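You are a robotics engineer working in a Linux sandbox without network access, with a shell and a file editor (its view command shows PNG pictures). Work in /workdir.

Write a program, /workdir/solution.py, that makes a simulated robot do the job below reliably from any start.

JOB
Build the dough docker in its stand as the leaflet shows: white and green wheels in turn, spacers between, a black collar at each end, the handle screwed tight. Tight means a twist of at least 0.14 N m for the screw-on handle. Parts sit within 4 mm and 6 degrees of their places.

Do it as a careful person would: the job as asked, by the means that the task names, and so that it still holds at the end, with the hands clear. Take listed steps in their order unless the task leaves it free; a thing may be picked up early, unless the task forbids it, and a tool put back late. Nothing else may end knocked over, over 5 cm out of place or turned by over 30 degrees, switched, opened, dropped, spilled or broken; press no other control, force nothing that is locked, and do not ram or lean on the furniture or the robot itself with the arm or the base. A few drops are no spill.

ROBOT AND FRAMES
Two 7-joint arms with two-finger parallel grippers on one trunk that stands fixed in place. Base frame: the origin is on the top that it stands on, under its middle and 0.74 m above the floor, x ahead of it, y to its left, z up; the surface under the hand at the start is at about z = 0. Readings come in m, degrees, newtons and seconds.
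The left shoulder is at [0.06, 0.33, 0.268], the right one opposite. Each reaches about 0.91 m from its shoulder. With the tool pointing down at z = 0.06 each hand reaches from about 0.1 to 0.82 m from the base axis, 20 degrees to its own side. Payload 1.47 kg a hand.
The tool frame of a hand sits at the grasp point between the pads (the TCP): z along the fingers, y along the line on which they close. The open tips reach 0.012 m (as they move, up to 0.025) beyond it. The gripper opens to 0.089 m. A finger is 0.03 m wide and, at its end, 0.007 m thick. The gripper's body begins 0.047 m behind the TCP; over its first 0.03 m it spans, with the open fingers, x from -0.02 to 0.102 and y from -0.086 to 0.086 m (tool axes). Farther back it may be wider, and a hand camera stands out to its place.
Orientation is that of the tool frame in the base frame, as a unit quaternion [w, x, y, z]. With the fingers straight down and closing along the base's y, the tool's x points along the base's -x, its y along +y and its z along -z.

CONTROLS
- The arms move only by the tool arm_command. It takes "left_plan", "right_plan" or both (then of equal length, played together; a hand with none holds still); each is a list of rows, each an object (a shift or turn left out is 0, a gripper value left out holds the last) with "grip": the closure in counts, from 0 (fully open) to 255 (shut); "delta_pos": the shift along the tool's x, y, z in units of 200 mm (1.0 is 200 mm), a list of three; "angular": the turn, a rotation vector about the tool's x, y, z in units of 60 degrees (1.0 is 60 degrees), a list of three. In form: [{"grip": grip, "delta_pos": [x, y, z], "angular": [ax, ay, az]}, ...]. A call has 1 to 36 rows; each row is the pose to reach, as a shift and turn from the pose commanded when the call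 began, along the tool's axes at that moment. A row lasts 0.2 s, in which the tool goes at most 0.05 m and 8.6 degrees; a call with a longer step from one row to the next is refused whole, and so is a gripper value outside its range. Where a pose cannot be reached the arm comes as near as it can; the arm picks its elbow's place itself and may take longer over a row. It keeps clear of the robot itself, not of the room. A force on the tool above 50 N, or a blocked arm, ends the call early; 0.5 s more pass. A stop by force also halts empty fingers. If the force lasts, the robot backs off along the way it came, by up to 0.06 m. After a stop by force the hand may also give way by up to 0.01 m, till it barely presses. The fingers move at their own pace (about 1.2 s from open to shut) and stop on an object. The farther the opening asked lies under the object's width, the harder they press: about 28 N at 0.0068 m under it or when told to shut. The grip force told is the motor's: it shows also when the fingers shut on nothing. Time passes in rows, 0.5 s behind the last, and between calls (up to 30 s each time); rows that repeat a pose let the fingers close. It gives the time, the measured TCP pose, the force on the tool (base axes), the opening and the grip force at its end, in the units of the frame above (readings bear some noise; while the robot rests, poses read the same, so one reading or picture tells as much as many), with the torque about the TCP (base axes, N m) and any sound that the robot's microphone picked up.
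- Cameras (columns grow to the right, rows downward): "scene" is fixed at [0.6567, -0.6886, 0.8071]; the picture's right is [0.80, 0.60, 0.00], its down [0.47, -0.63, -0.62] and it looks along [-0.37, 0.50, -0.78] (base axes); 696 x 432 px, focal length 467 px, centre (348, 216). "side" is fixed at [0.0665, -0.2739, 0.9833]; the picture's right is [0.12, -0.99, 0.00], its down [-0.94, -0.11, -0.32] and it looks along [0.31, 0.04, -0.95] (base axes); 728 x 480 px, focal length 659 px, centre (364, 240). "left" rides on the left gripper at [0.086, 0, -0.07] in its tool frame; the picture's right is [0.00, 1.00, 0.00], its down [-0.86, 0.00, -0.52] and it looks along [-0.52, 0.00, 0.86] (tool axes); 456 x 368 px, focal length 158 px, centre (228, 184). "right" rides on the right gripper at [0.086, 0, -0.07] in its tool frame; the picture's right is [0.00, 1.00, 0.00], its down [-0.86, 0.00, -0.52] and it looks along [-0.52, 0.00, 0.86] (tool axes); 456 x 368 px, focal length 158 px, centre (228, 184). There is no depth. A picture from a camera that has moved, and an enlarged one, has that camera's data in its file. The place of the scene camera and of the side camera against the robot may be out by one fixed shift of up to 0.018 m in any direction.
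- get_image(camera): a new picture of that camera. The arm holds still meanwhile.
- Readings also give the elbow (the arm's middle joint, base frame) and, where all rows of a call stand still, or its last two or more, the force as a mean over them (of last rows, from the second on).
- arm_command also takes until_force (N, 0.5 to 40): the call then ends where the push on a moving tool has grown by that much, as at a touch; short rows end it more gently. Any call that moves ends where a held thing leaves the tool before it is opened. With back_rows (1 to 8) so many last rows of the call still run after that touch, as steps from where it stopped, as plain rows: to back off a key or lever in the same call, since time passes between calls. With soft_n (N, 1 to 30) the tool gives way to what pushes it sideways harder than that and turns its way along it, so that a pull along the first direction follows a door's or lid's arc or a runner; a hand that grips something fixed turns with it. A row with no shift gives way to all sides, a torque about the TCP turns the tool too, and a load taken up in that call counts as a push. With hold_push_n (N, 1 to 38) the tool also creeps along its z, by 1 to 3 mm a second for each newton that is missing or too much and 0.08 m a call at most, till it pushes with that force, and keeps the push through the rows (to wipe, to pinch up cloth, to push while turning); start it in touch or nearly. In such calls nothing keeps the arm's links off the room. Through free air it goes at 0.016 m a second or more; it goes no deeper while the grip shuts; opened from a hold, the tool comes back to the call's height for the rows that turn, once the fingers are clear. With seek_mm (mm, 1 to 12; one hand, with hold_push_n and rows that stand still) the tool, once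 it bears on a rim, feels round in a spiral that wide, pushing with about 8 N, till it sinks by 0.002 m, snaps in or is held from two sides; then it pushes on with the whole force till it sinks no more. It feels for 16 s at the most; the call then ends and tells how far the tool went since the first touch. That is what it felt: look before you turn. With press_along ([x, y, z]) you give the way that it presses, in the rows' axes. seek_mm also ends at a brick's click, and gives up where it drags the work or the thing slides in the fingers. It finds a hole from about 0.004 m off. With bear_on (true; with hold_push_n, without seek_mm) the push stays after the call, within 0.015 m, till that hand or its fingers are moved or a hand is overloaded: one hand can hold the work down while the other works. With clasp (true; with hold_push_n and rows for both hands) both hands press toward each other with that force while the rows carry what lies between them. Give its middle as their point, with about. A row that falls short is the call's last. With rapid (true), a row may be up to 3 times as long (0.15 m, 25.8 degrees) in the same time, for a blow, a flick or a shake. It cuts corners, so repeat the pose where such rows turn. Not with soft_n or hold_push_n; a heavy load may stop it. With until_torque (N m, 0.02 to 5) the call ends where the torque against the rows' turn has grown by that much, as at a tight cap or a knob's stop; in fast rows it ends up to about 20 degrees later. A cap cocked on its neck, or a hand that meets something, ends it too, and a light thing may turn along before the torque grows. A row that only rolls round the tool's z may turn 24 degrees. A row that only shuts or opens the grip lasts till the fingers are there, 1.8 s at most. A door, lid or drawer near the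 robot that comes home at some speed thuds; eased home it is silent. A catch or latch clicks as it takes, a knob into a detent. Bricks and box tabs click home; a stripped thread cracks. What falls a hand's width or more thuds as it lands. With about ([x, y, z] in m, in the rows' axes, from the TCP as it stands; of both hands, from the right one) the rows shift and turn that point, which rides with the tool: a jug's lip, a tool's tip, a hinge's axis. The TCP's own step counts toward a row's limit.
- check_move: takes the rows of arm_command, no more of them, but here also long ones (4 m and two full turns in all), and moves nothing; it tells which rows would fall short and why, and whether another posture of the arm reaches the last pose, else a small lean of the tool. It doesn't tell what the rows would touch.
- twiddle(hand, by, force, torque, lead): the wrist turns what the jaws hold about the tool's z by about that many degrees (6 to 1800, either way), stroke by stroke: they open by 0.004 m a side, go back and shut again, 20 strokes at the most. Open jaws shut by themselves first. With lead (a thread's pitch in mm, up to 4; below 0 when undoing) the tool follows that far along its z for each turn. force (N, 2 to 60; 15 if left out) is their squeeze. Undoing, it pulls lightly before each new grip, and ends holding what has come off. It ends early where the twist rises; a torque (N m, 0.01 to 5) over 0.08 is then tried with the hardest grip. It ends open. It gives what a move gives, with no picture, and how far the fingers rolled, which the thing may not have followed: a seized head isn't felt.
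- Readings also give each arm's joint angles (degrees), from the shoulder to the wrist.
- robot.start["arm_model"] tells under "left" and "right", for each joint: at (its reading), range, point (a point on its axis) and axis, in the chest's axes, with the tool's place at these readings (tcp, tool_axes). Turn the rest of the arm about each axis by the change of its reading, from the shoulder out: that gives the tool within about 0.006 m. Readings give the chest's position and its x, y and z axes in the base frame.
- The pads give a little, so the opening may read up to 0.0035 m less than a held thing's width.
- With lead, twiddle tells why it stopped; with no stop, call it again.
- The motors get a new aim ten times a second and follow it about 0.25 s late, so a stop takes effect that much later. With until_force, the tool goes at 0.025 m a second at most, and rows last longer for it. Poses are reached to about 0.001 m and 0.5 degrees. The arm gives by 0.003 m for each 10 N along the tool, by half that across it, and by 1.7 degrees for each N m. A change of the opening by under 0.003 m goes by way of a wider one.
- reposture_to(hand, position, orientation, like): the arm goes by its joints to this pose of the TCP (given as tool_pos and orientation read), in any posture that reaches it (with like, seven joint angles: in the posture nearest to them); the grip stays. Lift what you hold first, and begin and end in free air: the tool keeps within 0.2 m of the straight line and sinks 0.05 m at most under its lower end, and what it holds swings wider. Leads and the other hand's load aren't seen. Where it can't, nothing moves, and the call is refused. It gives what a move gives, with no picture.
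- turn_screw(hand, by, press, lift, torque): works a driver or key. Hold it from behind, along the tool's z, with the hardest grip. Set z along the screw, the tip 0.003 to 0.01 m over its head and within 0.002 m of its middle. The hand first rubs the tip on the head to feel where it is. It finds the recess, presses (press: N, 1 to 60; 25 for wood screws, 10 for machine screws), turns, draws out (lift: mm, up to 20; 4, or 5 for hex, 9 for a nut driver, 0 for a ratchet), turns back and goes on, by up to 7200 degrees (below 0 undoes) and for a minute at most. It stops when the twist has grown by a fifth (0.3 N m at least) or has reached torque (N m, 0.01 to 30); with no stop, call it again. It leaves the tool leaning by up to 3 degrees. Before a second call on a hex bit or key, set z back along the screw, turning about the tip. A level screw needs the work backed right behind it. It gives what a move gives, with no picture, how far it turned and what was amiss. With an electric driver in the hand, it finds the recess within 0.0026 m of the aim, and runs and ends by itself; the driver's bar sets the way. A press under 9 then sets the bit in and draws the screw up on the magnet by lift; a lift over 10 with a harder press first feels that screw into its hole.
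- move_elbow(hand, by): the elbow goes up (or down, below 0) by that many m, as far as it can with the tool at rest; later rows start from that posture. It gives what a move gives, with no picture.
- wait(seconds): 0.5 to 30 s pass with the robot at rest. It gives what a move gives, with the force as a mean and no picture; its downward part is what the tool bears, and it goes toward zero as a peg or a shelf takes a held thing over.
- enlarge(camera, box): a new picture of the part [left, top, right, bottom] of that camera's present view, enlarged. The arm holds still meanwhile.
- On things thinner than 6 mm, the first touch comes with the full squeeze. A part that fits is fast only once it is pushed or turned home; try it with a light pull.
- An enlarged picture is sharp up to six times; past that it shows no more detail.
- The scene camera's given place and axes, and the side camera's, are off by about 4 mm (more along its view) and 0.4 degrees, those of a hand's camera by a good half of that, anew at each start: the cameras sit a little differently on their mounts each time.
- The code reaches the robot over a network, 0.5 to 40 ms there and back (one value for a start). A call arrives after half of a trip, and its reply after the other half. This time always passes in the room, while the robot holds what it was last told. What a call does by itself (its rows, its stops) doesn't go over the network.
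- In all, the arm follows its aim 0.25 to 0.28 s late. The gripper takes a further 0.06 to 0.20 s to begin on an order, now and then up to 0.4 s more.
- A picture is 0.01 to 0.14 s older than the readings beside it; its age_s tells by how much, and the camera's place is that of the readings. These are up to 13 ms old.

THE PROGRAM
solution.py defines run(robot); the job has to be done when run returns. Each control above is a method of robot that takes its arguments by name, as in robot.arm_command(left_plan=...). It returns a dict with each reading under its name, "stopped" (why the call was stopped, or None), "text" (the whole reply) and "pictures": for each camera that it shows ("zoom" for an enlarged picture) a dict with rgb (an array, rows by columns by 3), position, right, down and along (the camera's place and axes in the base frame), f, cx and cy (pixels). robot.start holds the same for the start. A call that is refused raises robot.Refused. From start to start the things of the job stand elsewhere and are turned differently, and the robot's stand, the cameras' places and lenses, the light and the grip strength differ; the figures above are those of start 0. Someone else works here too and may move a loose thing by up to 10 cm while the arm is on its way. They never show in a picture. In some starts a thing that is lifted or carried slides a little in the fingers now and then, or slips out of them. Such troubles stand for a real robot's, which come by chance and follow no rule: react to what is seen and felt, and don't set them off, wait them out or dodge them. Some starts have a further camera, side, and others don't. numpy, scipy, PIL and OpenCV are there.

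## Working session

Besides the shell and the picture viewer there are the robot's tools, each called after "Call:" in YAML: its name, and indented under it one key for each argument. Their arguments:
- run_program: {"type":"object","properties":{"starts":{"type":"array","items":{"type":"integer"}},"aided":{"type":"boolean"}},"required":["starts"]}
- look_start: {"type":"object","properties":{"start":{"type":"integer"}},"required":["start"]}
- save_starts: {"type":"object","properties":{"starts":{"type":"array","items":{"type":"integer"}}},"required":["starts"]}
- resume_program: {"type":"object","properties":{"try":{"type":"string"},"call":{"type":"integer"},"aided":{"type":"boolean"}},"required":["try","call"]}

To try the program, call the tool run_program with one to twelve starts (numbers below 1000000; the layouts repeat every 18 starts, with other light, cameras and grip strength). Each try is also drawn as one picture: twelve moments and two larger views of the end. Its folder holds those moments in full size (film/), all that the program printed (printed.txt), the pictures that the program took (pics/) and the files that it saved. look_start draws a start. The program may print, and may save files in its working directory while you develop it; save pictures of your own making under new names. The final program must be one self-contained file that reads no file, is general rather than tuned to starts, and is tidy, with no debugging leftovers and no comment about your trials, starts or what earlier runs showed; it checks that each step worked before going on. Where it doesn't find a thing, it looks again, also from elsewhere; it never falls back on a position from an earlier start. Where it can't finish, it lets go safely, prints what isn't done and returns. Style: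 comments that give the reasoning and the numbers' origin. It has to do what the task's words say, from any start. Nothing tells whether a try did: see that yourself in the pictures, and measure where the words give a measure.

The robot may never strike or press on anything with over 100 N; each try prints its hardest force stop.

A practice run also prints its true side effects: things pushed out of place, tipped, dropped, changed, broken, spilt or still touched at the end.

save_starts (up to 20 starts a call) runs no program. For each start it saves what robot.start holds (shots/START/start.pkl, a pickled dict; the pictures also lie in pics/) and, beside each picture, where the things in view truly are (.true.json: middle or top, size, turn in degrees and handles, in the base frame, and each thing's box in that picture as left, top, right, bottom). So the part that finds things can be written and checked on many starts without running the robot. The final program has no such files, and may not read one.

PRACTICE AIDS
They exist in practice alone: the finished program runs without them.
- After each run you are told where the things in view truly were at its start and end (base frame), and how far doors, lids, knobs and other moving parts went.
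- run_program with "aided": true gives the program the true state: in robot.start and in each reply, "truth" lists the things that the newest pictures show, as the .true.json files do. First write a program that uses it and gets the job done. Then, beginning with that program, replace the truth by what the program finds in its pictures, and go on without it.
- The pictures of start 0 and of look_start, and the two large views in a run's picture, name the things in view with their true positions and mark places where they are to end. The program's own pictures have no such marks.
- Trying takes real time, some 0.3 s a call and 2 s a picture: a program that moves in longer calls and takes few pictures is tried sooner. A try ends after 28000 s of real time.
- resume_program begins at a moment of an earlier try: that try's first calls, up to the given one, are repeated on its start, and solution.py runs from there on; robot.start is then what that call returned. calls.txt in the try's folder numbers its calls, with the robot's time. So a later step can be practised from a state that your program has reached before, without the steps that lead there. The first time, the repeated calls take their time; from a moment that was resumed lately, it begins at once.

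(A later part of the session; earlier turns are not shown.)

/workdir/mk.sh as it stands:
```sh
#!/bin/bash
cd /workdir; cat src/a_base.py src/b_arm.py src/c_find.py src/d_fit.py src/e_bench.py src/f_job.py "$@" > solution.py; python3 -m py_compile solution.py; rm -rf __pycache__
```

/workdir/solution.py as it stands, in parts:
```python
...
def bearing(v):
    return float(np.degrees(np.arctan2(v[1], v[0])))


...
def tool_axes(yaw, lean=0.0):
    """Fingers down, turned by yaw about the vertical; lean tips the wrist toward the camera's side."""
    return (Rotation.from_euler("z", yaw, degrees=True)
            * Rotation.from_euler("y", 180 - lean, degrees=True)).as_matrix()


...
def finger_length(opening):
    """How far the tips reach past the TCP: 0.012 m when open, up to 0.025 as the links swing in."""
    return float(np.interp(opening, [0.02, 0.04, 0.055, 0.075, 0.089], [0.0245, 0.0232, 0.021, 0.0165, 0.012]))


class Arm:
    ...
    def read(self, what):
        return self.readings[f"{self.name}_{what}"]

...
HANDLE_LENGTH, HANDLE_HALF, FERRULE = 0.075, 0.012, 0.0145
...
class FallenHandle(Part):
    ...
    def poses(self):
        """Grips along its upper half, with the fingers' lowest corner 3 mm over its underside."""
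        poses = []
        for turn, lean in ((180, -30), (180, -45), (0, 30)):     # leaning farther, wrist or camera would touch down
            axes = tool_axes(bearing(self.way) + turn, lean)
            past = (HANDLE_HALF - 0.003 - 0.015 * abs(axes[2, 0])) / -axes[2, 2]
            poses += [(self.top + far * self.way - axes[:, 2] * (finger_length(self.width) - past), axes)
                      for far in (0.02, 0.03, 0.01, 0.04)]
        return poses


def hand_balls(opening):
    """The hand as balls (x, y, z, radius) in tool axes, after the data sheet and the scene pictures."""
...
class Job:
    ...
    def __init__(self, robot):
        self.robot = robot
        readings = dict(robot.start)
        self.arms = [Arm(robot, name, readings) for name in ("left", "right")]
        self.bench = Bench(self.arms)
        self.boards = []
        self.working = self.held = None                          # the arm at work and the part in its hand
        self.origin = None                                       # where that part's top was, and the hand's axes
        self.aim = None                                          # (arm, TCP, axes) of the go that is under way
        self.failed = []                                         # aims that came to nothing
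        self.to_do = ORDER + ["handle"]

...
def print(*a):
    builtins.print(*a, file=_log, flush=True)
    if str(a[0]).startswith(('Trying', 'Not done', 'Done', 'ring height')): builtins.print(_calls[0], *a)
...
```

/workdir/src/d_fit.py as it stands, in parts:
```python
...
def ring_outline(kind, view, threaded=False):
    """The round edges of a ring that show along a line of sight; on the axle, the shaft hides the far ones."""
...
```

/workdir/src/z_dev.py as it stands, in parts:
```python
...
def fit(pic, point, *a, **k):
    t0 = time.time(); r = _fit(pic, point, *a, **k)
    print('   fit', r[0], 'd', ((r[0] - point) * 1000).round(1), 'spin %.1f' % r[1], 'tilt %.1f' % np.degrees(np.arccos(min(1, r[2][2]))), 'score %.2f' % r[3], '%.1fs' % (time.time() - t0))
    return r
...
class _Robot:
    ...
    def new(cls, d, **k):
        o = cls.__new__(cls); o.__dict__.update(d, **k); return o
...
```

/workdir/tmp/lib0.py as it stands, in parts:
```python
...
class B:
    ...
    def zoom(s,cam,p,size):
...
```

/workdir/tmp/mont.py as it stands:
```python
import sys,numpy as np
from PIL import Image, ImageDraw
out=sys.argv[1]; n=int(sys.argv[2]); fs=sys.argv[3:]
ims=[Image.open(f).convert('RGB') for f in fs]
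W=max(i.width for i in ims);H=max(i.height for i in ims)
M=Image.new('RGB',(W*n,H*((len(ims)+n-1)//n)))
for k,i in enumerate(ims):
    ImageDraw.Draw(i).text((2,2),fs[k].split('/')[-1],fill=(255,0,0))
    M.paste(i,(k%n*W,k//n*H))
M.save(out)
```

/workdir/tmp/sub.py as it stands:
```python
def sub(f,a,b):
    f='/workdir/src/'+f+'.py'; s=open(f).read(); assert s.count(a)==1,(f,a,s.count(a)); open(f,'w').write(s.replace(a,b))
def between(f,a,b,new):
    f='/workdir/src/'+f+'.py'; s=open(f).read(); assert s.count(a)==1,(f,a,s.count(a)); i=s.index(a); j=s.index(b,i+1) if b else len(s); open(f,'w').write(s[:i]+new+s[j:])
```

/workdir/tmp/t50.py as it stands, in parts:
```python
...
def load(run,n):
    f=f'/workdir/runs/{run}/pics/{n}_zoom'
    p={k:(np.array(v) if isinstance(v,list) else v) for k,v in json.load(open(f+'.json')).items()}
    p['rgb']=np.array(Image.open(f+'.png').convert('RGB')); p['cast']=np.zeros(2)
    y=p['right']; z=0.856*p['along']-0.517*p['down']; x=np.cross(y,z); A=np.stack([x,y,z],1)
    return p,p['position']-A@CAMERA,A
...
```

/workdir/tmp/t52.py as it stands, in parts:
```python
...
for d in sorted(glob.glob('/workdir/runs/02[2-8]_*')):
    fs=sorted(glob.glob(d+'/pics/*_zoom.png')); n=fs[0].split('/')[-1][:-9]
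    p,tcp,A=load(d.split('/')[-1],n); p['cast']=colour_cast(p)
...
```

View /workdir/tmp/m.png

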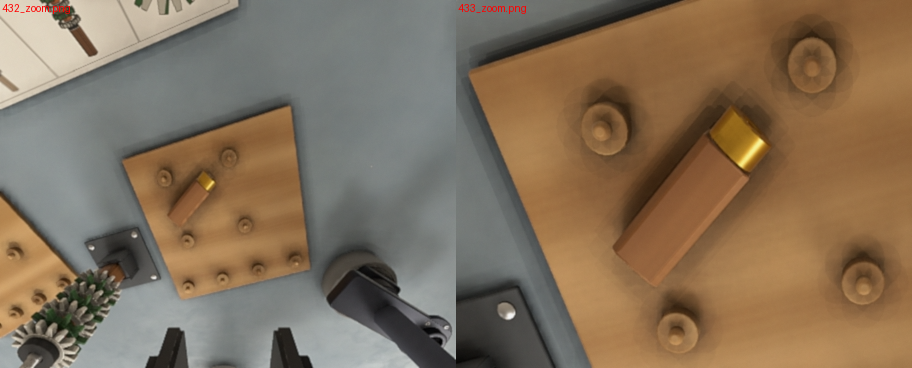

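```bash
cd /workdir && python3 - <<'EOF'
import sys; sys.path.insert(0,'tmp')
from sub import *
between('e_bench','''        """Grips along its upper half''','        return poses\n\n\ndef hand_balls','''        """Grips up to so many cm from its top, with the fingers' lowest corner 3 mm over its underside."""
        poses = []
        for turn, lean, most in ((180, -30, 2), (180, -45, 4), (0, 30, 4)):    # beyond these the hand would touch down
            axes = tool_axes(bearing(self.way) + turn, lean)
            past = (HANDLE_HALF - 0.003 - 0.015 * abs(axes[2, 0])) / -axes[2, 2]
            poses += [(self.top + 0.01 * far * self.way - axes[:, 2] * (finger_length(self.width) - past), axes)
                      for far in range(1, most + 1)]
''')
sub('f_job','''        else:
            self.held = None
            self.bench.parts = [part for part in self.bench.parts if self.to_do != ["handle"]]
''','''        else:
            self.held = None
            if self.to_do == ["handle"]:                         # it may have toppled: trust no earlier sight of it
                self.bench.parts = []
''')
EOF
./mk.sh; awk 'length>120{print FILENAME": "FNR": "length}' solution.py; python3 -m pyflakes solution.py 2>&1 | head; python3 - <<'EOF'
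import ast,re,collections
s=open('/workdir/solution.py').read(); t=ast.parse(s)
names=[n.name for n in ast.walk(t) if isinstance(n,(ast.FunctionDef,ast.ClassDef))]+[x.id for n in t.body if isinstance(n,ast.Assign) for tg in n.targets for x in ast.walk(tg) if isinstance(x,ast.Name)]
print([n for n in names if len(re.findall(r'\b'+n+r'\b',s))<2])
for f in ast.walk(t):
    if isinstance(f,ast.FunctionDef):
        st={x.id for x in ast.walk(f) if isinstance(x,ast.Name) and isinstance(x.ctx,ast.Store)}|{a.arg for a in f.args.args}
        ld={x.id for x in ast.walk(f) if isinstance(x,ast.Name) and isinstance(x.ctx,ast.Load)}
        u=st-ld-{'_','self'}
        if u: print(f.name,u)
print(len(s.split('\n')))
EOF
diff <(cat src_035/{a_base,b_arm,c_find,d_fit,e_bench,f_job}.py) solution.py | grep '^[<>]' | cut -c1-130 | grep '^<'
```

```text
python3.13: No module named pyflakes
['run']
1365
<         return float(np.degrees(np.arcsin(-self.axes[2, 0])))
<     def look(self, point, half):
<         """An enlarged picture of what lies within half of a point, with the camera's true place."""
<         uv = project(camera, [point + at(half * heading(a), 0) for a in range(0, 360, 30)])
< def handle_outline():
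<     strokes = [turned(side, 90 * k) for k in range(4)] + [edge([half, -flat, low], [half, flat, low], 10)]
<         self.parts = []
<     def grips(self, arm, part):
<         """The hand may lean to get clear, but only so far toward the camera that it still sees the part's face."""
<         leans = [0] if part.kind == "handle" else range(-40, 11 if part.pitch else 31, 10)
<         frames = [tool_axes(yaw, lean) for yaw in part.yaws() for lean in leans]
<         return self.rank(arm, [(part.grasp(axes), axes) for axes in frames], part.opening, part)
< 
<                 self.take_stock(self.working, place, 0.2)
<                             for merit, tcp, axes in self.bench.grips(arm, part)]
<     def pick(self, kind):
<         """Find a part again from right above it and from close by, grip it and lift it."""
<         bench = self.bench
<         part = self.choose(kind)
<         arm, tcp, axes = self.aim
<         self.use(arm, self.boards if arm is self.arms[0] else [part.top, bench.stand])
<         arm.fly((at(tcp, HOVER_Z), axes))
<         arm.open_to(part.opening)
<         near = [p for p in bench.parts if p.kind == kind and np.linalg.norm(p.top - part.top) < 0.025]
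<             raise Trouble(f"the {kind} is no longer where it was")
<         tcp = part.grasp(axes)
<         pic = arm.look(top - 0.15 * part.height * UP, 0.02 + 0.5 * max(part.width, part.height))
<         bench, lean = self.bench, arm.lean
<         yaws = [arm.azimuth(arm.tip) + 180] if part.kind == "handle" else Part(part.kind, None, spin=in_line).yaws()
<             frames = [tool_axes(yaw, lean) for yaw in yaws]
<             lean = arm.lean + (tilt if abs(tilt) > 2.5 else 0)   # less than that is the fit's own scatter
<                 return part.top - part.height * arm.axes.T @ axis, tool_axes(arm.yaw + turn, lean)
```

```bash
cd /workdir && cp -r src src_046
```

```text
(no output)
```

Call:
run_program:
  starts: [180,181,182,183,184,185,186,187,188]

```text
start 180: the program ran to its end; ended at 628 s after 465 calls; force stops 0; side effects: none; picture: runs/046_start180/film.png
truly, at the start (base frame, m): end collar middle [0.545, -0.443, 0.025], turned -28.0 degrees; fine pin wheel middle [0.283, -0.027, 0.025], turned -52.0 degrees; spacer middle [0.493, -0.416, 0.025], turned -14.0 degrees; coarse pin wheel middle [0.488, -0.232, 0.025], turned -7.0 degrees; spacer middle [0.442, -0.389, 0.025], turned 0.0 degrees; fine pin wheel middle [0.328, -0.102, 0.025], turned -24.0 degrees; spacer middle [0.391, -0.362, 0.025], turned 14.0 degrees; coarse pin wheel middle [0.524, -0.35, 0.025], turned 21.0 degrees; spacer middle [0.144, -0.105, 0.025], turned -3.0 degrees; fine pin wheel middle [0.208, -0.071, 0.025], turned 4.0 degrees; spacer middle [0.173, -0.155, 0.025], turned 11.0 degrees; coarse pin wheel middle [0.447, -0.309, 0.025], turned 49.0 degrees; spacer middle [0.203, -0.205, 0.025], turned 25.0 degrees; fine pin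 wheel middle [0.253, -0.146, 0.025], turned 32.0 degrees; end collar middle [0.114, -0.055, 0.025], turned 39.0 degrees; screw-on handle middle [0.565, -0.273, 0.058], turned -28.0 degrees
truly, at the end (base frame, m): end collar middle [0.34, -0.226, 0.218], turned -35.0 degrees; fine pin wheel middle [0.34, -0.226, 0.208], turned -48.0 degrees; spacer middle [0.339, -0.226, 0.198], turned -1.0 degrees; coarse pin wheel middle [0.339, -0.226, 0.151], turned -45.0 degrees; spacer middle [0.339, -0.226, 0.161], turned 8.0 degrees; fine pin wheel middle [0.339, -0.226, 0.132], turned -26.0 degrees; spacer middle [0.339, -0.226, 0.123], turned 15.0 degrees; coarse pin wheel middle [0.34, -0.226, 0.189], turned 61.0 degrees; spacer middle [0.34, -0.226, 0.179], turned 5.0 degrees; fine pin wheel middle [0.34, -0.226, 0.17], turned -4.0 degrees; spacer middle [0.34, -0.226, 0.142], turned 41.0 degrees; coarse pin wheel middle [0.339, -0.226, 0.114], turned 62.0 degrees; spacer middle [0.34, -0.226, 0.104], turned 6.0 degrees; fine pin wheel middle [0.339, -0.226, 0.095], turned 44.0 degrees; end collar middle [0.34, -0.226, 0.085], turned 44.0 degrees; screw-on handle middle [0.339, -0.226, 0.264], turned 17.0 degrees
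Done: the docker is built and its handle is tight.

start 181: the program ran to its end; ended at 614 s after 447 calls; force stops 0; side effects: none; picture: runs/046_start181/film.png
truly, at the start (base frame, m): end collar middle [0.575, -0.439, 0.025], turned -18.0 degrees; fine pin wheel middle [0.279, -0.02, 0.025], turned -50.0 degrees; spacer middle [0.52, -0.421, 0.025], turned -4.0 degrees; coarse pin wheel middle [0.482, -0.241, 0.025], turned 3.0 degrees; spacer middle [0.465, -0.404, 0.025], turned 10.0 degrees; fine pin wheel middle [0.326, -0.093, 0.025], turned -22.0 degrees; spacer middle [0.409, -0.386, 0.025], turned 24.0 degrees; coarse pin wheel middle [0.538, -0.35, 0.025], turned 31.0 degrees; spacer middle [0.142, -0.104, 0.025], turned -1.0 degrees; fine pin wheel middle [0.206, -0.068, 0.025], turned 6.0 degrees; spacer middle [0.174, -0.153, 0.025], turned 13.0 degrees; coarse pin wheel middle [0.455, -0.324, 0.025], turned 59.0 degrees; spacer middle [0.206, -0.201, 0.025], turned 27.0 degrees; fine pin wheel middle [0.253, -0.141, 0.025], turned 34.0 degrees; end collar middle [0.111, -0.055, 0.025], turned 41.0 degrees; screw-on handle middle [0.564, -0.268, 0.058], turned -18.0 degrees
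truly, at the end (base frame, m): end collar middle [0.34, -0.226, 0.218], turned -21.0 degrees; fine pin wheel middle [0.34, -0.226, 0.208], turned -48.0 degrees; spacer middle [0.34, -0.226, 0.198], turned -2.0 degrees; coarse pin wheel middle [0.339, -0.226, 0.114], turned 25.0 degrees; spacer middle [0.339, -0.226, 0.161], turned -4.0 degrees; fine pin wheel middle [0.34, -0.226, 0.132], turned -27.0 degrees; spacer middle [0.339, -0.226, 0.123], turned 23.0 degrees; coarse pin wheel middle [0.34, -0.226, 0.189], turned 25.0 degrees; spacer middle [0.339, -0.226, 0.179], turned -7.0 degrees; fine pin wheel middle [0.339, -0.226, 0.17], turned -3.0 degrees; spacer middle [0.339, -0.226, 0.142], turned 2.0 degrees; coarse pin wheel middle [0.339, -0.226, 0.151], turned 60.0 degrees; spacer middle [0.339, -0.226, 0.104], turned 16.0 degrees; fine pin wheel middle [0.34, -0.226, 0.095], turned 52.0 degrees; end collar middle [0.339, -0.226, 0.085], turned 40.0 degrees; screw-on handle middle [0.34, -0.226, 0.264], turned 17.0 degrees
Done: the docker is built and its handle is tight.

start 182: the program ran to its end; ended at 635 s after 470 calls; force stops 0; side effects: none; picture: runs/046_start182/film.png
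truly, at the start (base frame, m): end collar middle [0.108, 0.016, 0.025], turned -135.0 degrees; fine pin wheel middle [0.605, 0.247, 0.025], turned -114.0 degrees; spacer middle [0.15, 0.057, 0.025], turned -121.0 degrees; coarse pin wheel middle [0.327, 0.008, 0.025], turned -114.0 degrees; spacer middle [0.191, 0.098, 0.025], turned -107.0 degrees; fine pin wheel middle [0.559, 0.173, 0.025], turned -86.0 degrees; spacer middle [0.232, 0.139, 0.025], turned -93.0 degrees; coarse pin wheel middle [0.204, 0.008, 0.025], turned -86.0 degrees; spacer middle [0.47, 0.334, 0.025], turned -65.0 degrees; fine pin wheel middle [0.53, 0.293, 0.025], turned -58.0 degrees; spacer middle [0.44, 0.284, 0.025], turned -51.0 degrees; coarse pin wheel middle [0.266, 0.07, 0.025], turned -58.0 degrees; spacer middle [0.41, 0.235, 0.025], turned -37.0 degrees; fine pin wheel middle [0.485, 0.218, 0.025], turned -30.0 degrees; end collar middle [0.5, 0.384, 0.025], turned -23.0 degrees; screw-on handle middle [0.265, -0.054, 0.058], turned -135.0 degrees
truly, at the end (base frame, m): end collar middle [0.339, 0.156, 0.218], turned -136.0 degrees; fine pin wheel middle [0.339, 0.156, 0.208], turned -115.0 degrees; spacer middle [0.339, 0.156, 0.179], turned -126.0 degrees; coarse pin wheel middle [0.34, 0.156, 0.189], turned -138.0 degrees; spacer middle [0.34, 0.155, 0.142], turned -113.0 degrees; fine pin wheel middle [0.34, 0.156, 0.132], turned -92.0 degrees; spacer middle [0.339, 0.155, 0.123], turned -122.0 degrees; coarse pin wheel middle [0.339, 0.156, 0.151], turned -66.0 degrees; spacer middle [0.339, 0.156, 0.198], turned -65.0 degrees; fine pin wheel middle [0.339, 0.156, 0.17], turned -49.0 degrees; spacer middle [0.34, 0.156, 0.161], turned -47.0 degrees; coarse pin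 wheel middle [0.34, 0.156, 0.114], turned -65.0 degrees; spacer middle [0.339, 0.155, 0.104], turned -30.0 degrees; fine pin wheel middle [0.339, 0.156, 0.095], turned -49.0 degrees; end collar middle [0.34, 0.156, 0.085], turned -11.0 degrees; screw-on handle middle [0.339, 0.156, 0.264], turned -125.0 degrees
Done: the docker is built and its handle is tight.

start 183: the program ran to its end; ended at 615 s after 436 calls; force stops 0; side effects: none; picture: runs/046_start183/film.png
truly, at the start (base frame, m): end collar middle [0.087, 0.047, 0.025], turned -132.0 degrees; fine pin wheel middle [0.563, 0.241, 0.025], turned -152.0 degrees; spacer middle [0.127, 0.09, 0.025], turned -118.0 degrees; coarse pin wheel middle [0.306, 0.049, 0.025], turned -111.0 degrees; spacer middle [0.166, 0.133, 0.025], turned -104.0 degrees; fine pin wheel middle [0.482, 0.209, 0.025], turned -124.0 degrees; spacer middle [0.205, 0.175, 0.025], turned -90.0 degrees; coarse pin wheel middle [0.183, 0.044, 0.025], turned -83.0 degrees; spacer middle [0.508, 0.391, 0.025], turned -103.0 degrees; fine pin wheel middle [0.531, 0.322, 0.025], turned -96.0 degrees; spacer middle [0.454, 0.37, 0.025], turned -89.0 degrees; coarse pin wheel middle [0.242, 0.108, 0.025], turned -55.0 degrees; spacer middle [0.4, 0.349, 0.025], turned -75.0 degrees; fine pin wheel middle [0.45, 0.29, 0.025], turned -68.0 degrees; end collar middle [0.562, 0.412, 0.025], turned -61.0 degrees; screw-on handle middle [0.247, -0.015, 0.058], turned -132.0 degrees
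truly, at the end (base frame, m): end collar middle [0.34, 0.155, 0.085], turned -141.0 degrees; fine pin wheel middle [0.339, 0.156, 0.17], turned -161.0 degrees; spacer middle [0.339, 0.156, 0.161], turned -114.0 degrees; coarse pin wheel middle [0.339, 0.156, 0.151], turned -141.0 degrees; spacer middle [0.339, 0.155, 0.123], turned -106.0 degrees; fine pin wheel middle [0.34, 0.155, 0.095], turned -138.0 degrees; spacer middle [0.339, 0.155, 0.104], turned -93.0 degrees; coarse pin wheel middle [0.34, 0.156, 0.189], turned -66.0 degrees; spacer middle [0.339, 0.156, 0.198], turned -110.0 degrees; fine pin wheel middle [0.339, 0.156, 0.208], turned -93.0 degrees; spacer middle [0.339, 0.155, 0.179], turned -86.0 degrees; coarse pin wheel middle [0.339, 0.155, 0.114], turned -65.0 degrees; spacer middle [0.34, 0.155, 0.142], turned -86.0 degrees; fine pin wheel middle [0.339, 0.156, 0.132], turned -70.0 degrees; end collar middle [0.339, 0.156, 0.218], turned -64.0 degrees; screw-on handle middle [0.339, 0.156, 0.264], turned -125.0 degrees
Done: the docker is built and its handle is tight.

start 184: the program ran to its end; ended at 642 s after 488 calls; force stops 0; side effects: none; picture: runs/046_start184/film.png
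truly, at the start (base frame, m): end collar middle [0.178, -0.365, 0.025], turned -83.0 degrees; fine pin wheel middle [0.377, 0.171, 0.025], turned -100.0 degrees; spacer middle [0.171, -0.307, 0.025], turned -69.0 degrees; coarse pin wheel middle [0.32, -0.198, 0.025], turned -62.0 degrees; spacer middle [0.165, -0.25, 0.025], turned -55.0 degrees; fine pin wheel middle [0.351, 0.088, 0.025], turned -72.0 degrees; spacer middle [0.158, -0.192, 0.025], turned -41.0 degrees; coarse pin wheel middle [0.243, -0.295, 0.025], turned -34.0 degrees; spacer middle [0.225, 0.222, 0.025], turned -51.0 degrees; fine pin wheel middle [0.294, 0.197, 0.025], turned -44.0 degrees; spacer middle [0.208, 0.167, 0.025], turned -37.0 degrees; coarse pin wheel middle [0.233, -0.208, 0.025], turned -6.0 degrees; spacer middle [0.19, 0.112, 0.025], turned -23.0 degrees; fine pin wheel middle [0.268, 0.114, 0.025], turned -16.0 degrees; end collar middle [0.242, 0.278, 0.025], turned -9.0 degrees; screw-on handle middle [0.33, -0.285, 0.058], turned -83.0 degrees
truly, at the end (base frame, m): fine pin wheel middle [0.23, -0.05, 0.208], turned -93.0 degrees; coarse pin wheel middle [0.23, -0.05, 0.151], turned -54.0 degrees; spacer middle [0.23, -0.05, 0.142], turned -49.0 degrees; fine pin wheel middle [0.23, -0.05, 0.132], turned -68.0 degrees; spacer middle [0.23, -0.05, 0.104], turned -45.0 degrees; coarse pin wheel middle [0.23, -0.05, 0.189], turned 12.0 degrees; spacer middle [0.23, -0.05, 0.198], turned -51.0 degrees; fine pin wheel middle [0.23, -0.05, 0.17], turned -45.0 degrees; spacer middle [0.23, -0.05, 0.161], turned -40.0 degrees; coarse pin wheel middle [0.23, -0.05, 0.114], turned -15.0 degrees; spacer middle [0.23, -0.05, 0.123], turned -26.0 degrees; fine pin wheel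 middle [0.23, -0.05, 0.095], turned -25.0 degrees; end collar middle [0.23, -0.05, 0.218], turned -6.0 degrees; screw-on handle middle [0.23, -0.05, 0.264], turned -35.0 degrees; docker axle middle [0.23, -0.05, 0.122], turned -93.0 degrees
Done: the docker is built and its handle is tight.

start 185: the program ran to its end; ended at 608 s after 448 calls; force stops 0; side effects: none; picture: runs/046_start185/film.png
truly, at the start (base frame, m): end collar middle [0.399, -0.554, 0.025], turned -39.0 degrees; fine pin wheel middle [0.207, -0.001, 0.025], turned -35.0 degrees; spacer middle [0.354, -0.518, 0.025], turned -25.0 degrees; coarse pin wheel middle [0.383, -0.336, 0.025], turned -18.0 degrees; spacer middle [0.309, -0.482, 0.025], turned -11.0 degrees; fine pin wheel middle [0.272, -0.06, 0.025], turned -7.0 degrees; spacer middle [0.263, -0.445, 0.025], turned 3.0 degrees; coarse pin wheel middle [0.397, -0.458, 0.025], turned 10.0 degrees; spacer middle [0.097, -0.117, 0.025], turned 14.0 degrees; fine pin wheel middle [0.149, -0.066, 0.025], turned 21.0 degrees; spacer middle [0.14, -0.156, 0.025], turned 28.0 degrees; coarse pin wheel middle [0.329, -0.404, 0.025], turned 38.0 degrees; spacer middle [0.182, -0.195, 0.025], turned 42.0 degrees; fine pin wheel middle [0.213, -0.124, 0.025], turned 49.0 degrees; end collar middle [0.054, -0.078, 0.025], turned 56.0 degrees; screw-on handle middle [0.451, -0.391, 0.058], turned -39.0 degrees
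truly, at the end (base frame, m): end collar middle [0.34, -0.226, 0.218], turned -44.0 degrees; fine pin wheel middle [0.34, -0.226, 0.208], turned -48.0 degrees; spacer middle [0.339, -0.226, 0.198], turned -32.0 degrees; coarse pin wheel middle [0.339, -0.226, 0.114], turned 26.0 degrees; spacer middle [0.34, -0.226, 0.161], turned -13.0 degrees; fine pin wheel middle [0.34, -0.226, 0.132], turned -4.0 degrees; spacer middle [0.339, -0.226, 0.142], turned -1.0 degrees; coarse pin wheel middle [0.34, -0.226, 0.189], turned 24.0 degrees; spacer middle [0.34, -0.226, 0.179], turned 10.0 degrees; fine pin wheel middle [0.34, -0.226, 0.17], turned 20.0 degrees; spacer middle [0.339, -0.226, 0.123], turned 46.0 degrees; coarse pin wheel middle [0.34, -0.226, 0.151], turned 59.0 degrees; spacer middle [0.34, -0.227, 0.104], turned 45.0 degrees; fine pin wheel middle [0.339, -0.226, 0.095], turned 43.0 degrees; end collar middle [0.339, -0.226, 0.085], turned -28.0 degrees; screw-on handle middle [0.34, -0.226, 0.264], turned 17.0 degrees
Done: the docker is built and its handle is tight.

start 186: the program ran to its end; ended at 663 s after 507 calls; force stops 0; side effects: none; picture: runs/046_start186/film.png
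truly, at the start (base frame, m): end collar middle [0.365, -0.561, 0.025], turned -61.0 degrees; fine pin wheel middle [0.307, 0.035, 0.025], turned -42.0 degrees; spacer middle [0.337, -0.511, 0.025], turned -47.0 degrees; coarse pin wheel middle [0.433, -0.353, 0.025], turned -40.0 degrees; spacer middle [0.309, -0.46, 0.025], turned -33.0 degrees; fine pin wheel middle [0.365, -0.03, 0.025], turned -14.0 degrees; spacer middle [0.281, -0.409, 0.025], turned -19.0 degrees; coarse pin wheel middle [0.399, -0.471, 0.025], turned -12.0 degrees; spacer middle [0.184, -0.067, 0.025], turned 7.0 degrees; fine pin wheel middle [0.242, -0.022, 0.025], turned 14.0 degrees; spacer middle [0.222, -0.111, 0.025], turned 21.0 degrees; coarse pin wheel middle [0.357, -0.396, 0.025], turned 16.0 degrees; spacer middle [0.26, -0.154, 0.025], turned 35.0 degrees; fine pin wheel middle [0.299, -0.087, 0.025], turned 42.0 degrees; end collar middle [0.146, -0.023, 0.025], turned 49.0 degrees; screw-on handle middle [0.475, -0.429, 0.058], turned -61.0 degrees
truly, at the end (base frame, m): end collar middle [0.339, -0.226, 0.218], turned -67.0 degrees; fine pin wheel middle [0.339, -0.226, 0.208], turned -48.0 degrees; spacer middle [0.339, -0.226, 0.198], turned -36.0 degrees; coarse pin wheel middle [0.34, -0.226, 0.114], turned -47.0 degrees; spacer middle [0.34, -0.226, 0.179], turned -30.0 degrees; fine pin wheel middle [0.339, -0.226, 0.132], turned -26.0 degrees; spacer middle [0.34, -0.226, 0.142], turned -50.0 degrees; coarse pin wheel middle [0.339, -0.226, 0.189], turned -12.0 degrees; spacer middle [0.34, -0.226, 0.161], turned -25.0 degrees; fine pin wheel middle [0.34, -0.226, 0.17], turned -3.0 degrees; spacer middle [0.339, -0.226, 0.123], turned 25.0 degrees; coarse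 pin wheel middle [0.339, -0.226, 0.151], turned 25.0 degrees; spacer middle [0.339, -0.226, 0.104], turned 36.0 degrees; fine pin wheel middle [0.339, -0.226, 0.095], turned 35.0 degrees; end collar middle [0.34, -0.226, 0.085], turned 37.0 degrees; screw-on handle middle [0.339, -0.226, 0.264], turned -73.0 degrees
Trying again: the spacer landed on the axle's rim.
Done: the docker is built and its handle is tight.

start 187: the program ran to its end; ended at 629 s after 465 calls; force stops 0; side effects: none; picture: runs/046_start187/film.png
truly, at the start (base frame, m): end collar middle [0.379, -0.559, 0.025], turned -41.0 degrees; fine pin wheel middle [0.235, -0.003, 0.025], turned -41.0 degrees; spacer middle [0.335, -0.521, 0.025], turned -27.0 degrees; coarse pin wheel middle [0.371, -0.341, 0.025], turned -20.0 degrees; spacer middle [0.292, -0.483, 0.025], turned -13.0 degrees; fine pin wheel middle [0.293, -0.067, 0.025], turned -13.0 degrees; spacer middle [0.248, -0.445, 0.025], turned 1.0 degrees; coarse pin wheel middle [0.38, -0.463, 0.025], turned 8.0 degrees; spacer middle [0.113, -0.107, 0.025], turned 8.0 degrees; fine pin wheel middle [0.17, -0.061, 0.025], turned 15.0 degrees; spacer middle [0.152, -0.15, 0.025], turned 22.0 degrees; coarse pin wheel middle [0.314, -0.407, 0.025], turned 36.0 degrees; spacer middle [0.191, -0.193, 0.025], turned 36.0 degrees; fine pin wheel middle [0.228, -0.126, 0.025], turned 43.0 degrees; end collar middle [0.074, -0.064, 0.025], turned 50.0 degrees; screw-on handle middle [0.437, -0.398, 0.058], turned -41.0 degrees
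truly, at the end (base frame, m): end collar middle [0.34, -0.226, 0.218], turned -40.0 degrees; fine pin wheel middle [0.34, -0.226, 0.208], turned -48.0 degrees; spacer middle [0.34, -0.226, 0.198], turned -28.0 degrees; coarse pin wheel middle [0.339, -0.227, 0.114], turned 63.0 degrees; spacer middle [0.34, -0.226, 0.179], turned -13.0 degrees; fine pin wheel middle [0.339, -0.226, 0.132], turned -24.0 degrees; spacer middle [0.339, -0.226, 0.142], turned -4.0 degrees; coarse pin wheel middle [0.34, -0.226, 0.189], turned 25.0 degrees; spacer middle [0.339, -0.226, 0.161], turned 5.0 degrees; fine pin wheel middle [0.34, -0.226, 0.17], turned 21.0 degrees; spacer middle [0.34, -0.226, 0.123], turned 18.0 degrees; coarse pin wheel middle [0.339, -0.226, 0.151], turned 59.0 degrees; spacer middle [0.34, -0.226, 0.104], turned 44.0 degrees; fine pin wheel middle [0.34, -0.227, 0.095], turned 43.0 degrees; end collar middle [0.339, -0.227, 0.085], turned 55.0 degrees; screw-on handle middle [0.34, -0.226, 0.264], turned 17.0 degrees
Trying again: the green is not round the axle.
Done: the docker is built and its handle is tight.

start 188: the program ran to its end; ended at 631 s after 455 calls; force stops 0; side effects: none; picture: runs/046_start188/film.png
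truly, at the start (base frame, m): end collar middle [0.425, -0.542, 0.025], turned -54.0 degrees; fine pin wheel middle [0.157, -0.054, 0.025], turned -13.0 degrees; spacer middle [0.391, -0.495, 0.025], turned -40.0 degrees; coarse pin wheel middle [0.466, -0.327, 0.025], turned -33.0 degrees; spacer middle [0.357, -0.449, 0.025], turned -26.0 degrees; fine pin wheel middle [0.239, -0.083, 0.025], turned 15.0 degrees; spacer middle [0.323, -0.402, 0.025], turned -12.0 degrees; coarse pin wheel middle [0.448, -0.449, 0.025], turned -5.0 degrees; spacer middle [0.1, -0.204, 0.025], turned 36.0 degrees; fine pin wheel middle [0.128, -0.136, 0.025], turned 43.0 degrees; spacer middle [0.155, -0.223, 0.025], turned 50.0 degrees; coarse pin wheel middle [0.396, -0.379, 0.025], turned 23.0 degrees; spacer middle [0.21, -0.243, 0.025], turned 64.0 degrees; fine pin wheel middle [0.21, -0.165, 0.025], turned 71.0 degrees; end collar middle [0.046, -0.184, 0.025], turned 78.0 degrees; screw-on handle middle [0.518, -0.398, 0.058], turned -54.0 degrees
truly, at the end (base frame, m): end collar middle [0.339, -0.226, 0.218], turned -53.0 degrees; fine pin wheel middle [0.339, -0.226, 0.208], turned -23.0 degrees; spacer middle [0.339, -0.226, 0.198], turned -38.0 degrees; coarse pin wheel middle [0.34, -0.227, 0.114], turned -46.0 degrees; spacer middle [0.339, -0.226, 0.161], turned -1.0 degrees; fine pin wheel middle [0.34, -0.226, 0.132], turned 21.0 degrees; spacer middle [0.34, -0.226, 0.123], turned -15.0 degrees; coarse pin wheel middle [0.339, -0.226, 0.189], turned -11.0 degrees; spacer middle [0.339, -0.226, 0.179], turned 38.0 degrees; fine pin wheel middle [0.339, -0.226, 0.17], turned 89.0 degrees; spacer middle [0.34, -0.226, 0.142], turned 42.0 degrees; coarse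 pin wheel middle [0.34, -0.226, 0.151], turned 26.0 degrees; spacer middle [0.339, -0.227, 0.104], turned 92.0 degrees; fine pin wheel middle [0.34, -0.226, 0.095], turned 47.0 degrees; end collar middle [0.339, -0.226, 0.085], turned 55.0 degrees; screw-on handle middle [0.34, -0.226, 0.264], turned -72.0 degrees
Done: the docker is built and its handle is tight.
```

```bash
cd /workdir; head -3 runs/046_start187/calls.txt | cut -c1-300; cat runs/046_start187/printed.txt | head; python3 - <<'EOF'
import re
for s in (186,187):
    L=open(f'/workdir/runs/046_start{s}/calls.txt').read().split('\n')
    print(s,len(L))
    print(' '.join(l.split()[0]+':'+l.split()[2][:4] for l in L if len(l.split())>2 and l.split()[2].startswith('enlarge')))
EOF
```

```text
1 0.8 s arm_command
2 2.5 s reposture_to
3 4.5 s reposture_to
Trying again: the green is not round the axle.
Done: the docker is built and its handle is tight.
186 508

187 466
```

View /workdir/runs/046_start187/film.png

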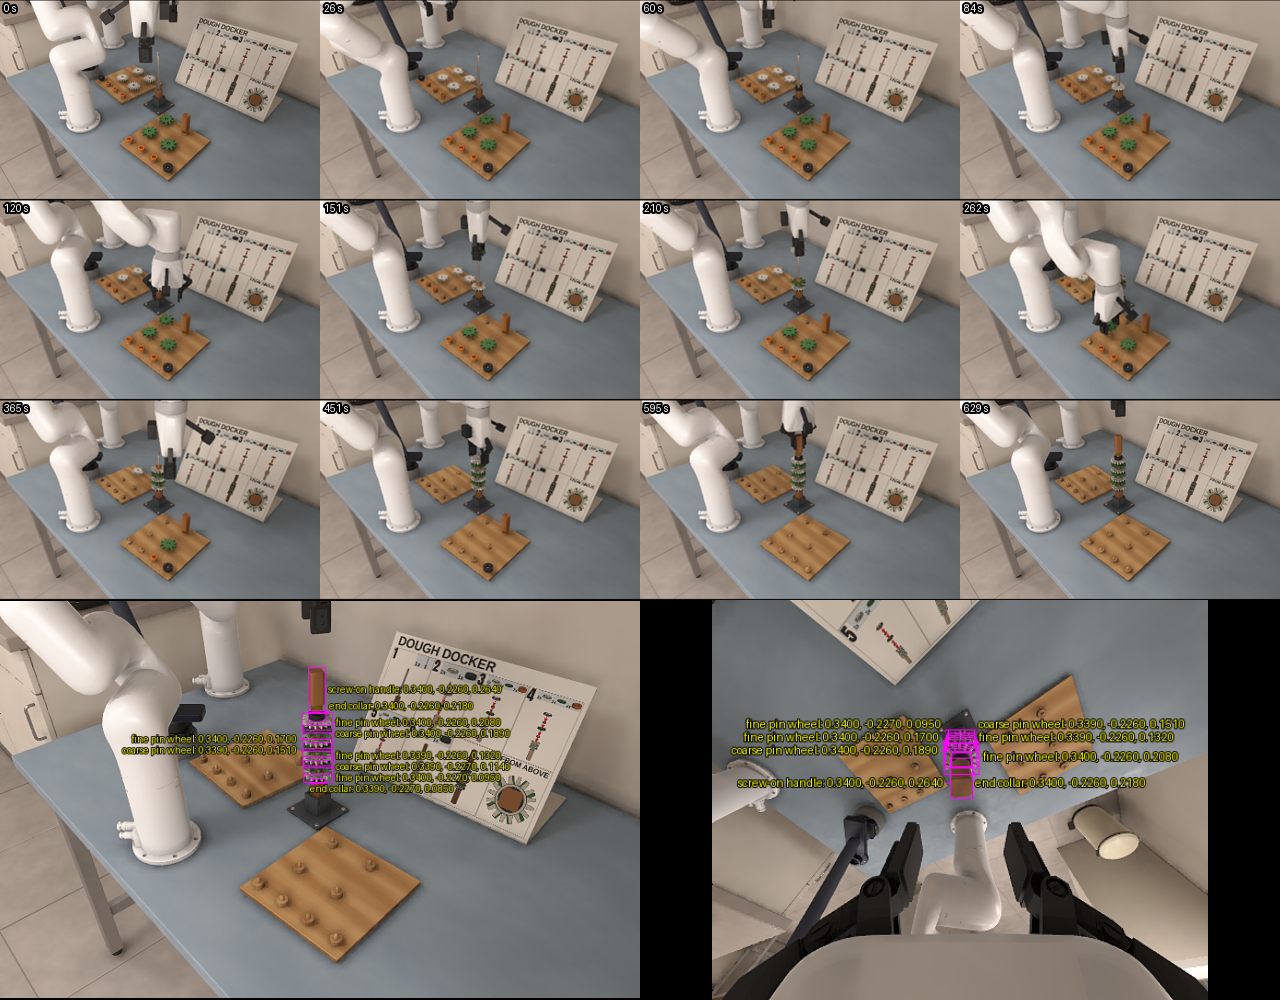

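```bash
cd /workdir && for s in 186 187; do ls runs/046_start$s/pics/*zoom.png | sed 's/.*\///; s/_zoom.png//' | sort -n | tr '\n' ' '; echo; done; python3 - <<'EOF'
import glob
from PIL import Image, ImageDraw
for s in (186,187):
    fs=sorted(glob.glob(f'/workdir/runs/046_start{s}/pics/*zoom.png'),key=lambda f:int(f.split('/')[-1].split('_')[0]))
    W,H,n=114,92,13
    M=Image.new('RGB',(W*n,H*((len(fs)+n-1)//n)))
    for k,f in enumerate(fs):
        i=Image.open(f).convert('RGB').resize((W,H)); ImageDraw.Draw(i).text((1,1),f.split('/')[-1][:3],fill=(255,0,0)); M.paste(i,(k%n*W,k//n*H))
    M.save(f'/workdir/tmp/m{s}.png')
EOF
```

```text
005 008 010 015 018 021 024 027 032 043 055 057 062 067 079 090 092 097 102 111 120 122 126 131 139 145 147 152 156 167 174 176 181 185 194 204 206 211 215 224 231 242 245 249 253 261 270 272 276 280 289 295 297 302 306 314 321 323 328 332 341 354 356 360 365 374 379 381 386 390 397 404 406 410 414 421 429 431 435 439 448 456 458 462 467 476 483 488 556 
006 009 011 016 019 022 025 028 033 043 051 053 058 063 071 077 080 084 089 098 105 107 112 118 125 133 137 145 147 152 156 164 172 174 179 183 192 198 200 204 209 217 225 227 232 236 244 250 252 257 261 268 273 275 279 284 292 298 300 304 308 316 322 324 329 333 341 347 349 353 357 365 372 374 378 383 391 397 400 404 408 414 419 421 425 430 437 442 446 514 
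```

View /workdir/tmp/m187.png

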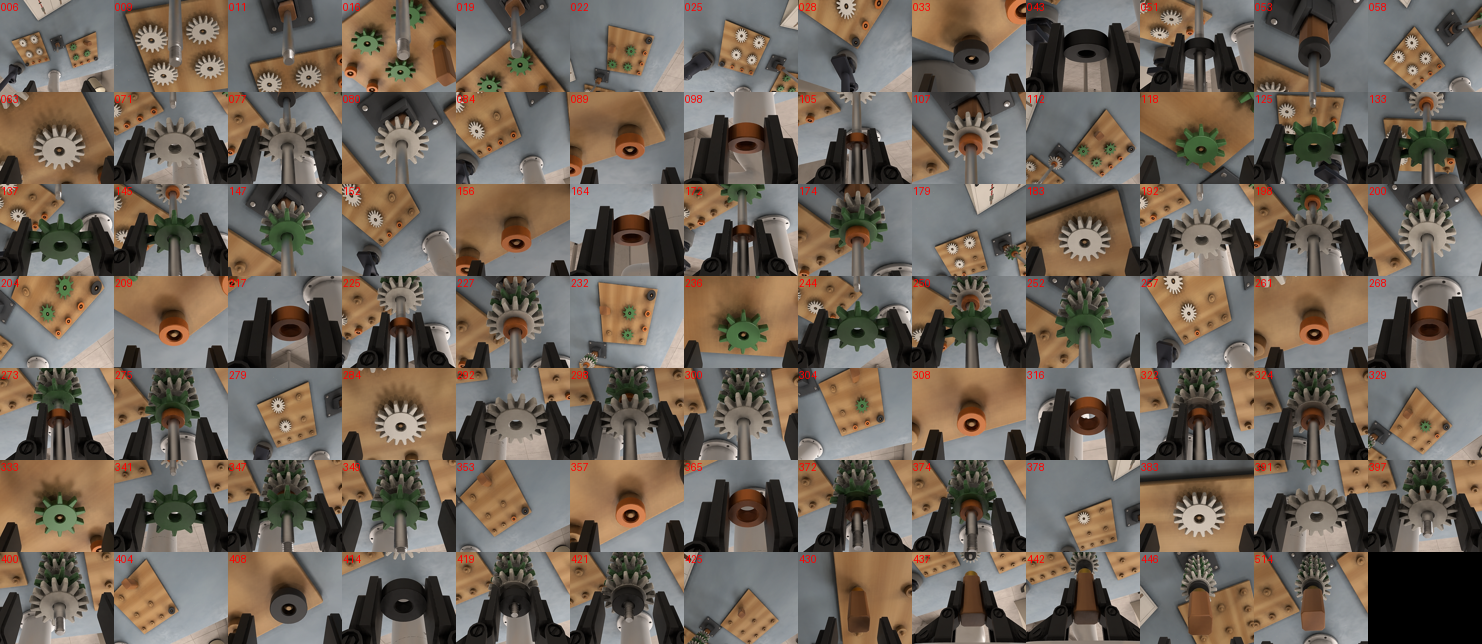

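```bash
cd /workdir/tmp && cat > t62.py <<'EOF'
from t50 import *
for n in (133,145,250,347):
    p,tcp,A=load('046_start187',n)
    best=[]
    for dz in np.arange(-0.02,0.0,0.002):
        top=np.array([0.3394,-0.2256,tcp[2]+dz])
        s,_,_,sc=fit(p,top,ring_outline('green',top-p['position'],threaded=True),reach=0.004)
        best.append('%.0f:%.2f/%.1f'%(dz*1000,sc,np.linalg.norm(s-top)*1000))
    print(n,tcp,' '.join(best))
EOF
python3 t62.py; cd ..; python3 tmp/mont.py tmp/m.png 3 runs/046_start187/pics/{125,133,145}_zoom.png runs/046_start186/pics/{231,242,245}_zoom.png
python3 - <<'EOF'
import glob,re,numpy as np
# scores of the in-hand "round the axle" check in logged runs
out=[]
for f in glob.glob('/workdir/runs/02[347]*/log.txt'):
    L=open(f).read().split('\n'); kind=None; st=0
    for i,l in enumerate(L):
        if l.startswith('>> thread'): kind=l.split()[3]; last=None
        if l.startswith('   fit'): last=l
        if l.startswith('>> find_on_axle') and kind and last:
            d=np.linalg.norm([float(x) for x in last.split('d [')[1].split(']')[0].split()])
            out.append((kind,float(last.split('score ')[1].split()[0]),d)); kind=None
for k in ('collar','white','green','spacer'):
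    s=np.array([o[1] for o in out if o[0]==k]); d=np.array([o[2] for o in out if o[0]==k])
    if len(s): print(k,len(s),np.sort(s)[:6],np.median(s),np.sort(d)[-4:].round(1))
EOF
```

```text
133 [ 0.3403 -0.2277  0.1978] -20:0.17/6.1 -18:0.12/0.8 -16:0.21/11.7 -14:0.16/7.2 -12:0.23/7.3 -10:0.24/7.2 -8:0.27/5.4 -6:0.33/4.2 -4:0.45/3.6 -2:0.48/3.9
145 [ 0.3411 -0.2266  0.1964] -20:0.14/5.1 -18:0.14/6.5 -16:0.15/4.0 -14:0.14/2.9 -12:0.17/3.1 -10:0.25/7.1 -8:0.25/5.3 -6:0.31/4.3 -4:0.42/3.5 -2:0.48/3.6
250 [ 0.3423 -0.2272  0.1967] -20:0.14/3.5 -18:0.24/7.2 -16:0.25/6.1 -14:0.25/4.3 -12:0.33/3.6 -10:0.44/3.6 -8:0.39/4.5 -6:0.31/6.2 -4:0.25/7.5 -2:0.17/5.0
347 [ 0.3407 -0.2266  0.2088] -20:0.17/5.5 -18:0.16/6.9 -16:0.24/7.0 -14:0.29/6.5 -12:0.35/5.2 -10:0.45/4.3 -8:0.45/4.3 -6:0.33/4.2 -4:0.28/6.5 -2:0.23/6.6
collar 35 [0.39 0.4  0.46 0.46 0.47 0.47] 0.52 [1.3 1.5 1.7 2. ]
white 67 [0.35 0.35 0.36 0.36 0.36 0.37] 0.39 [1.4 1.6 1.8 3.2]
green 48 [0.39 0.4  0.4  0.4  0.41 0.41] 0.46499999999999997 [1.6 1.8 1.8 2.4]
spacer 96 [0.47 0.49 0.5  0.5  0.51 0.51] 0.55 [2.  2.1 2.2 2.3]
```

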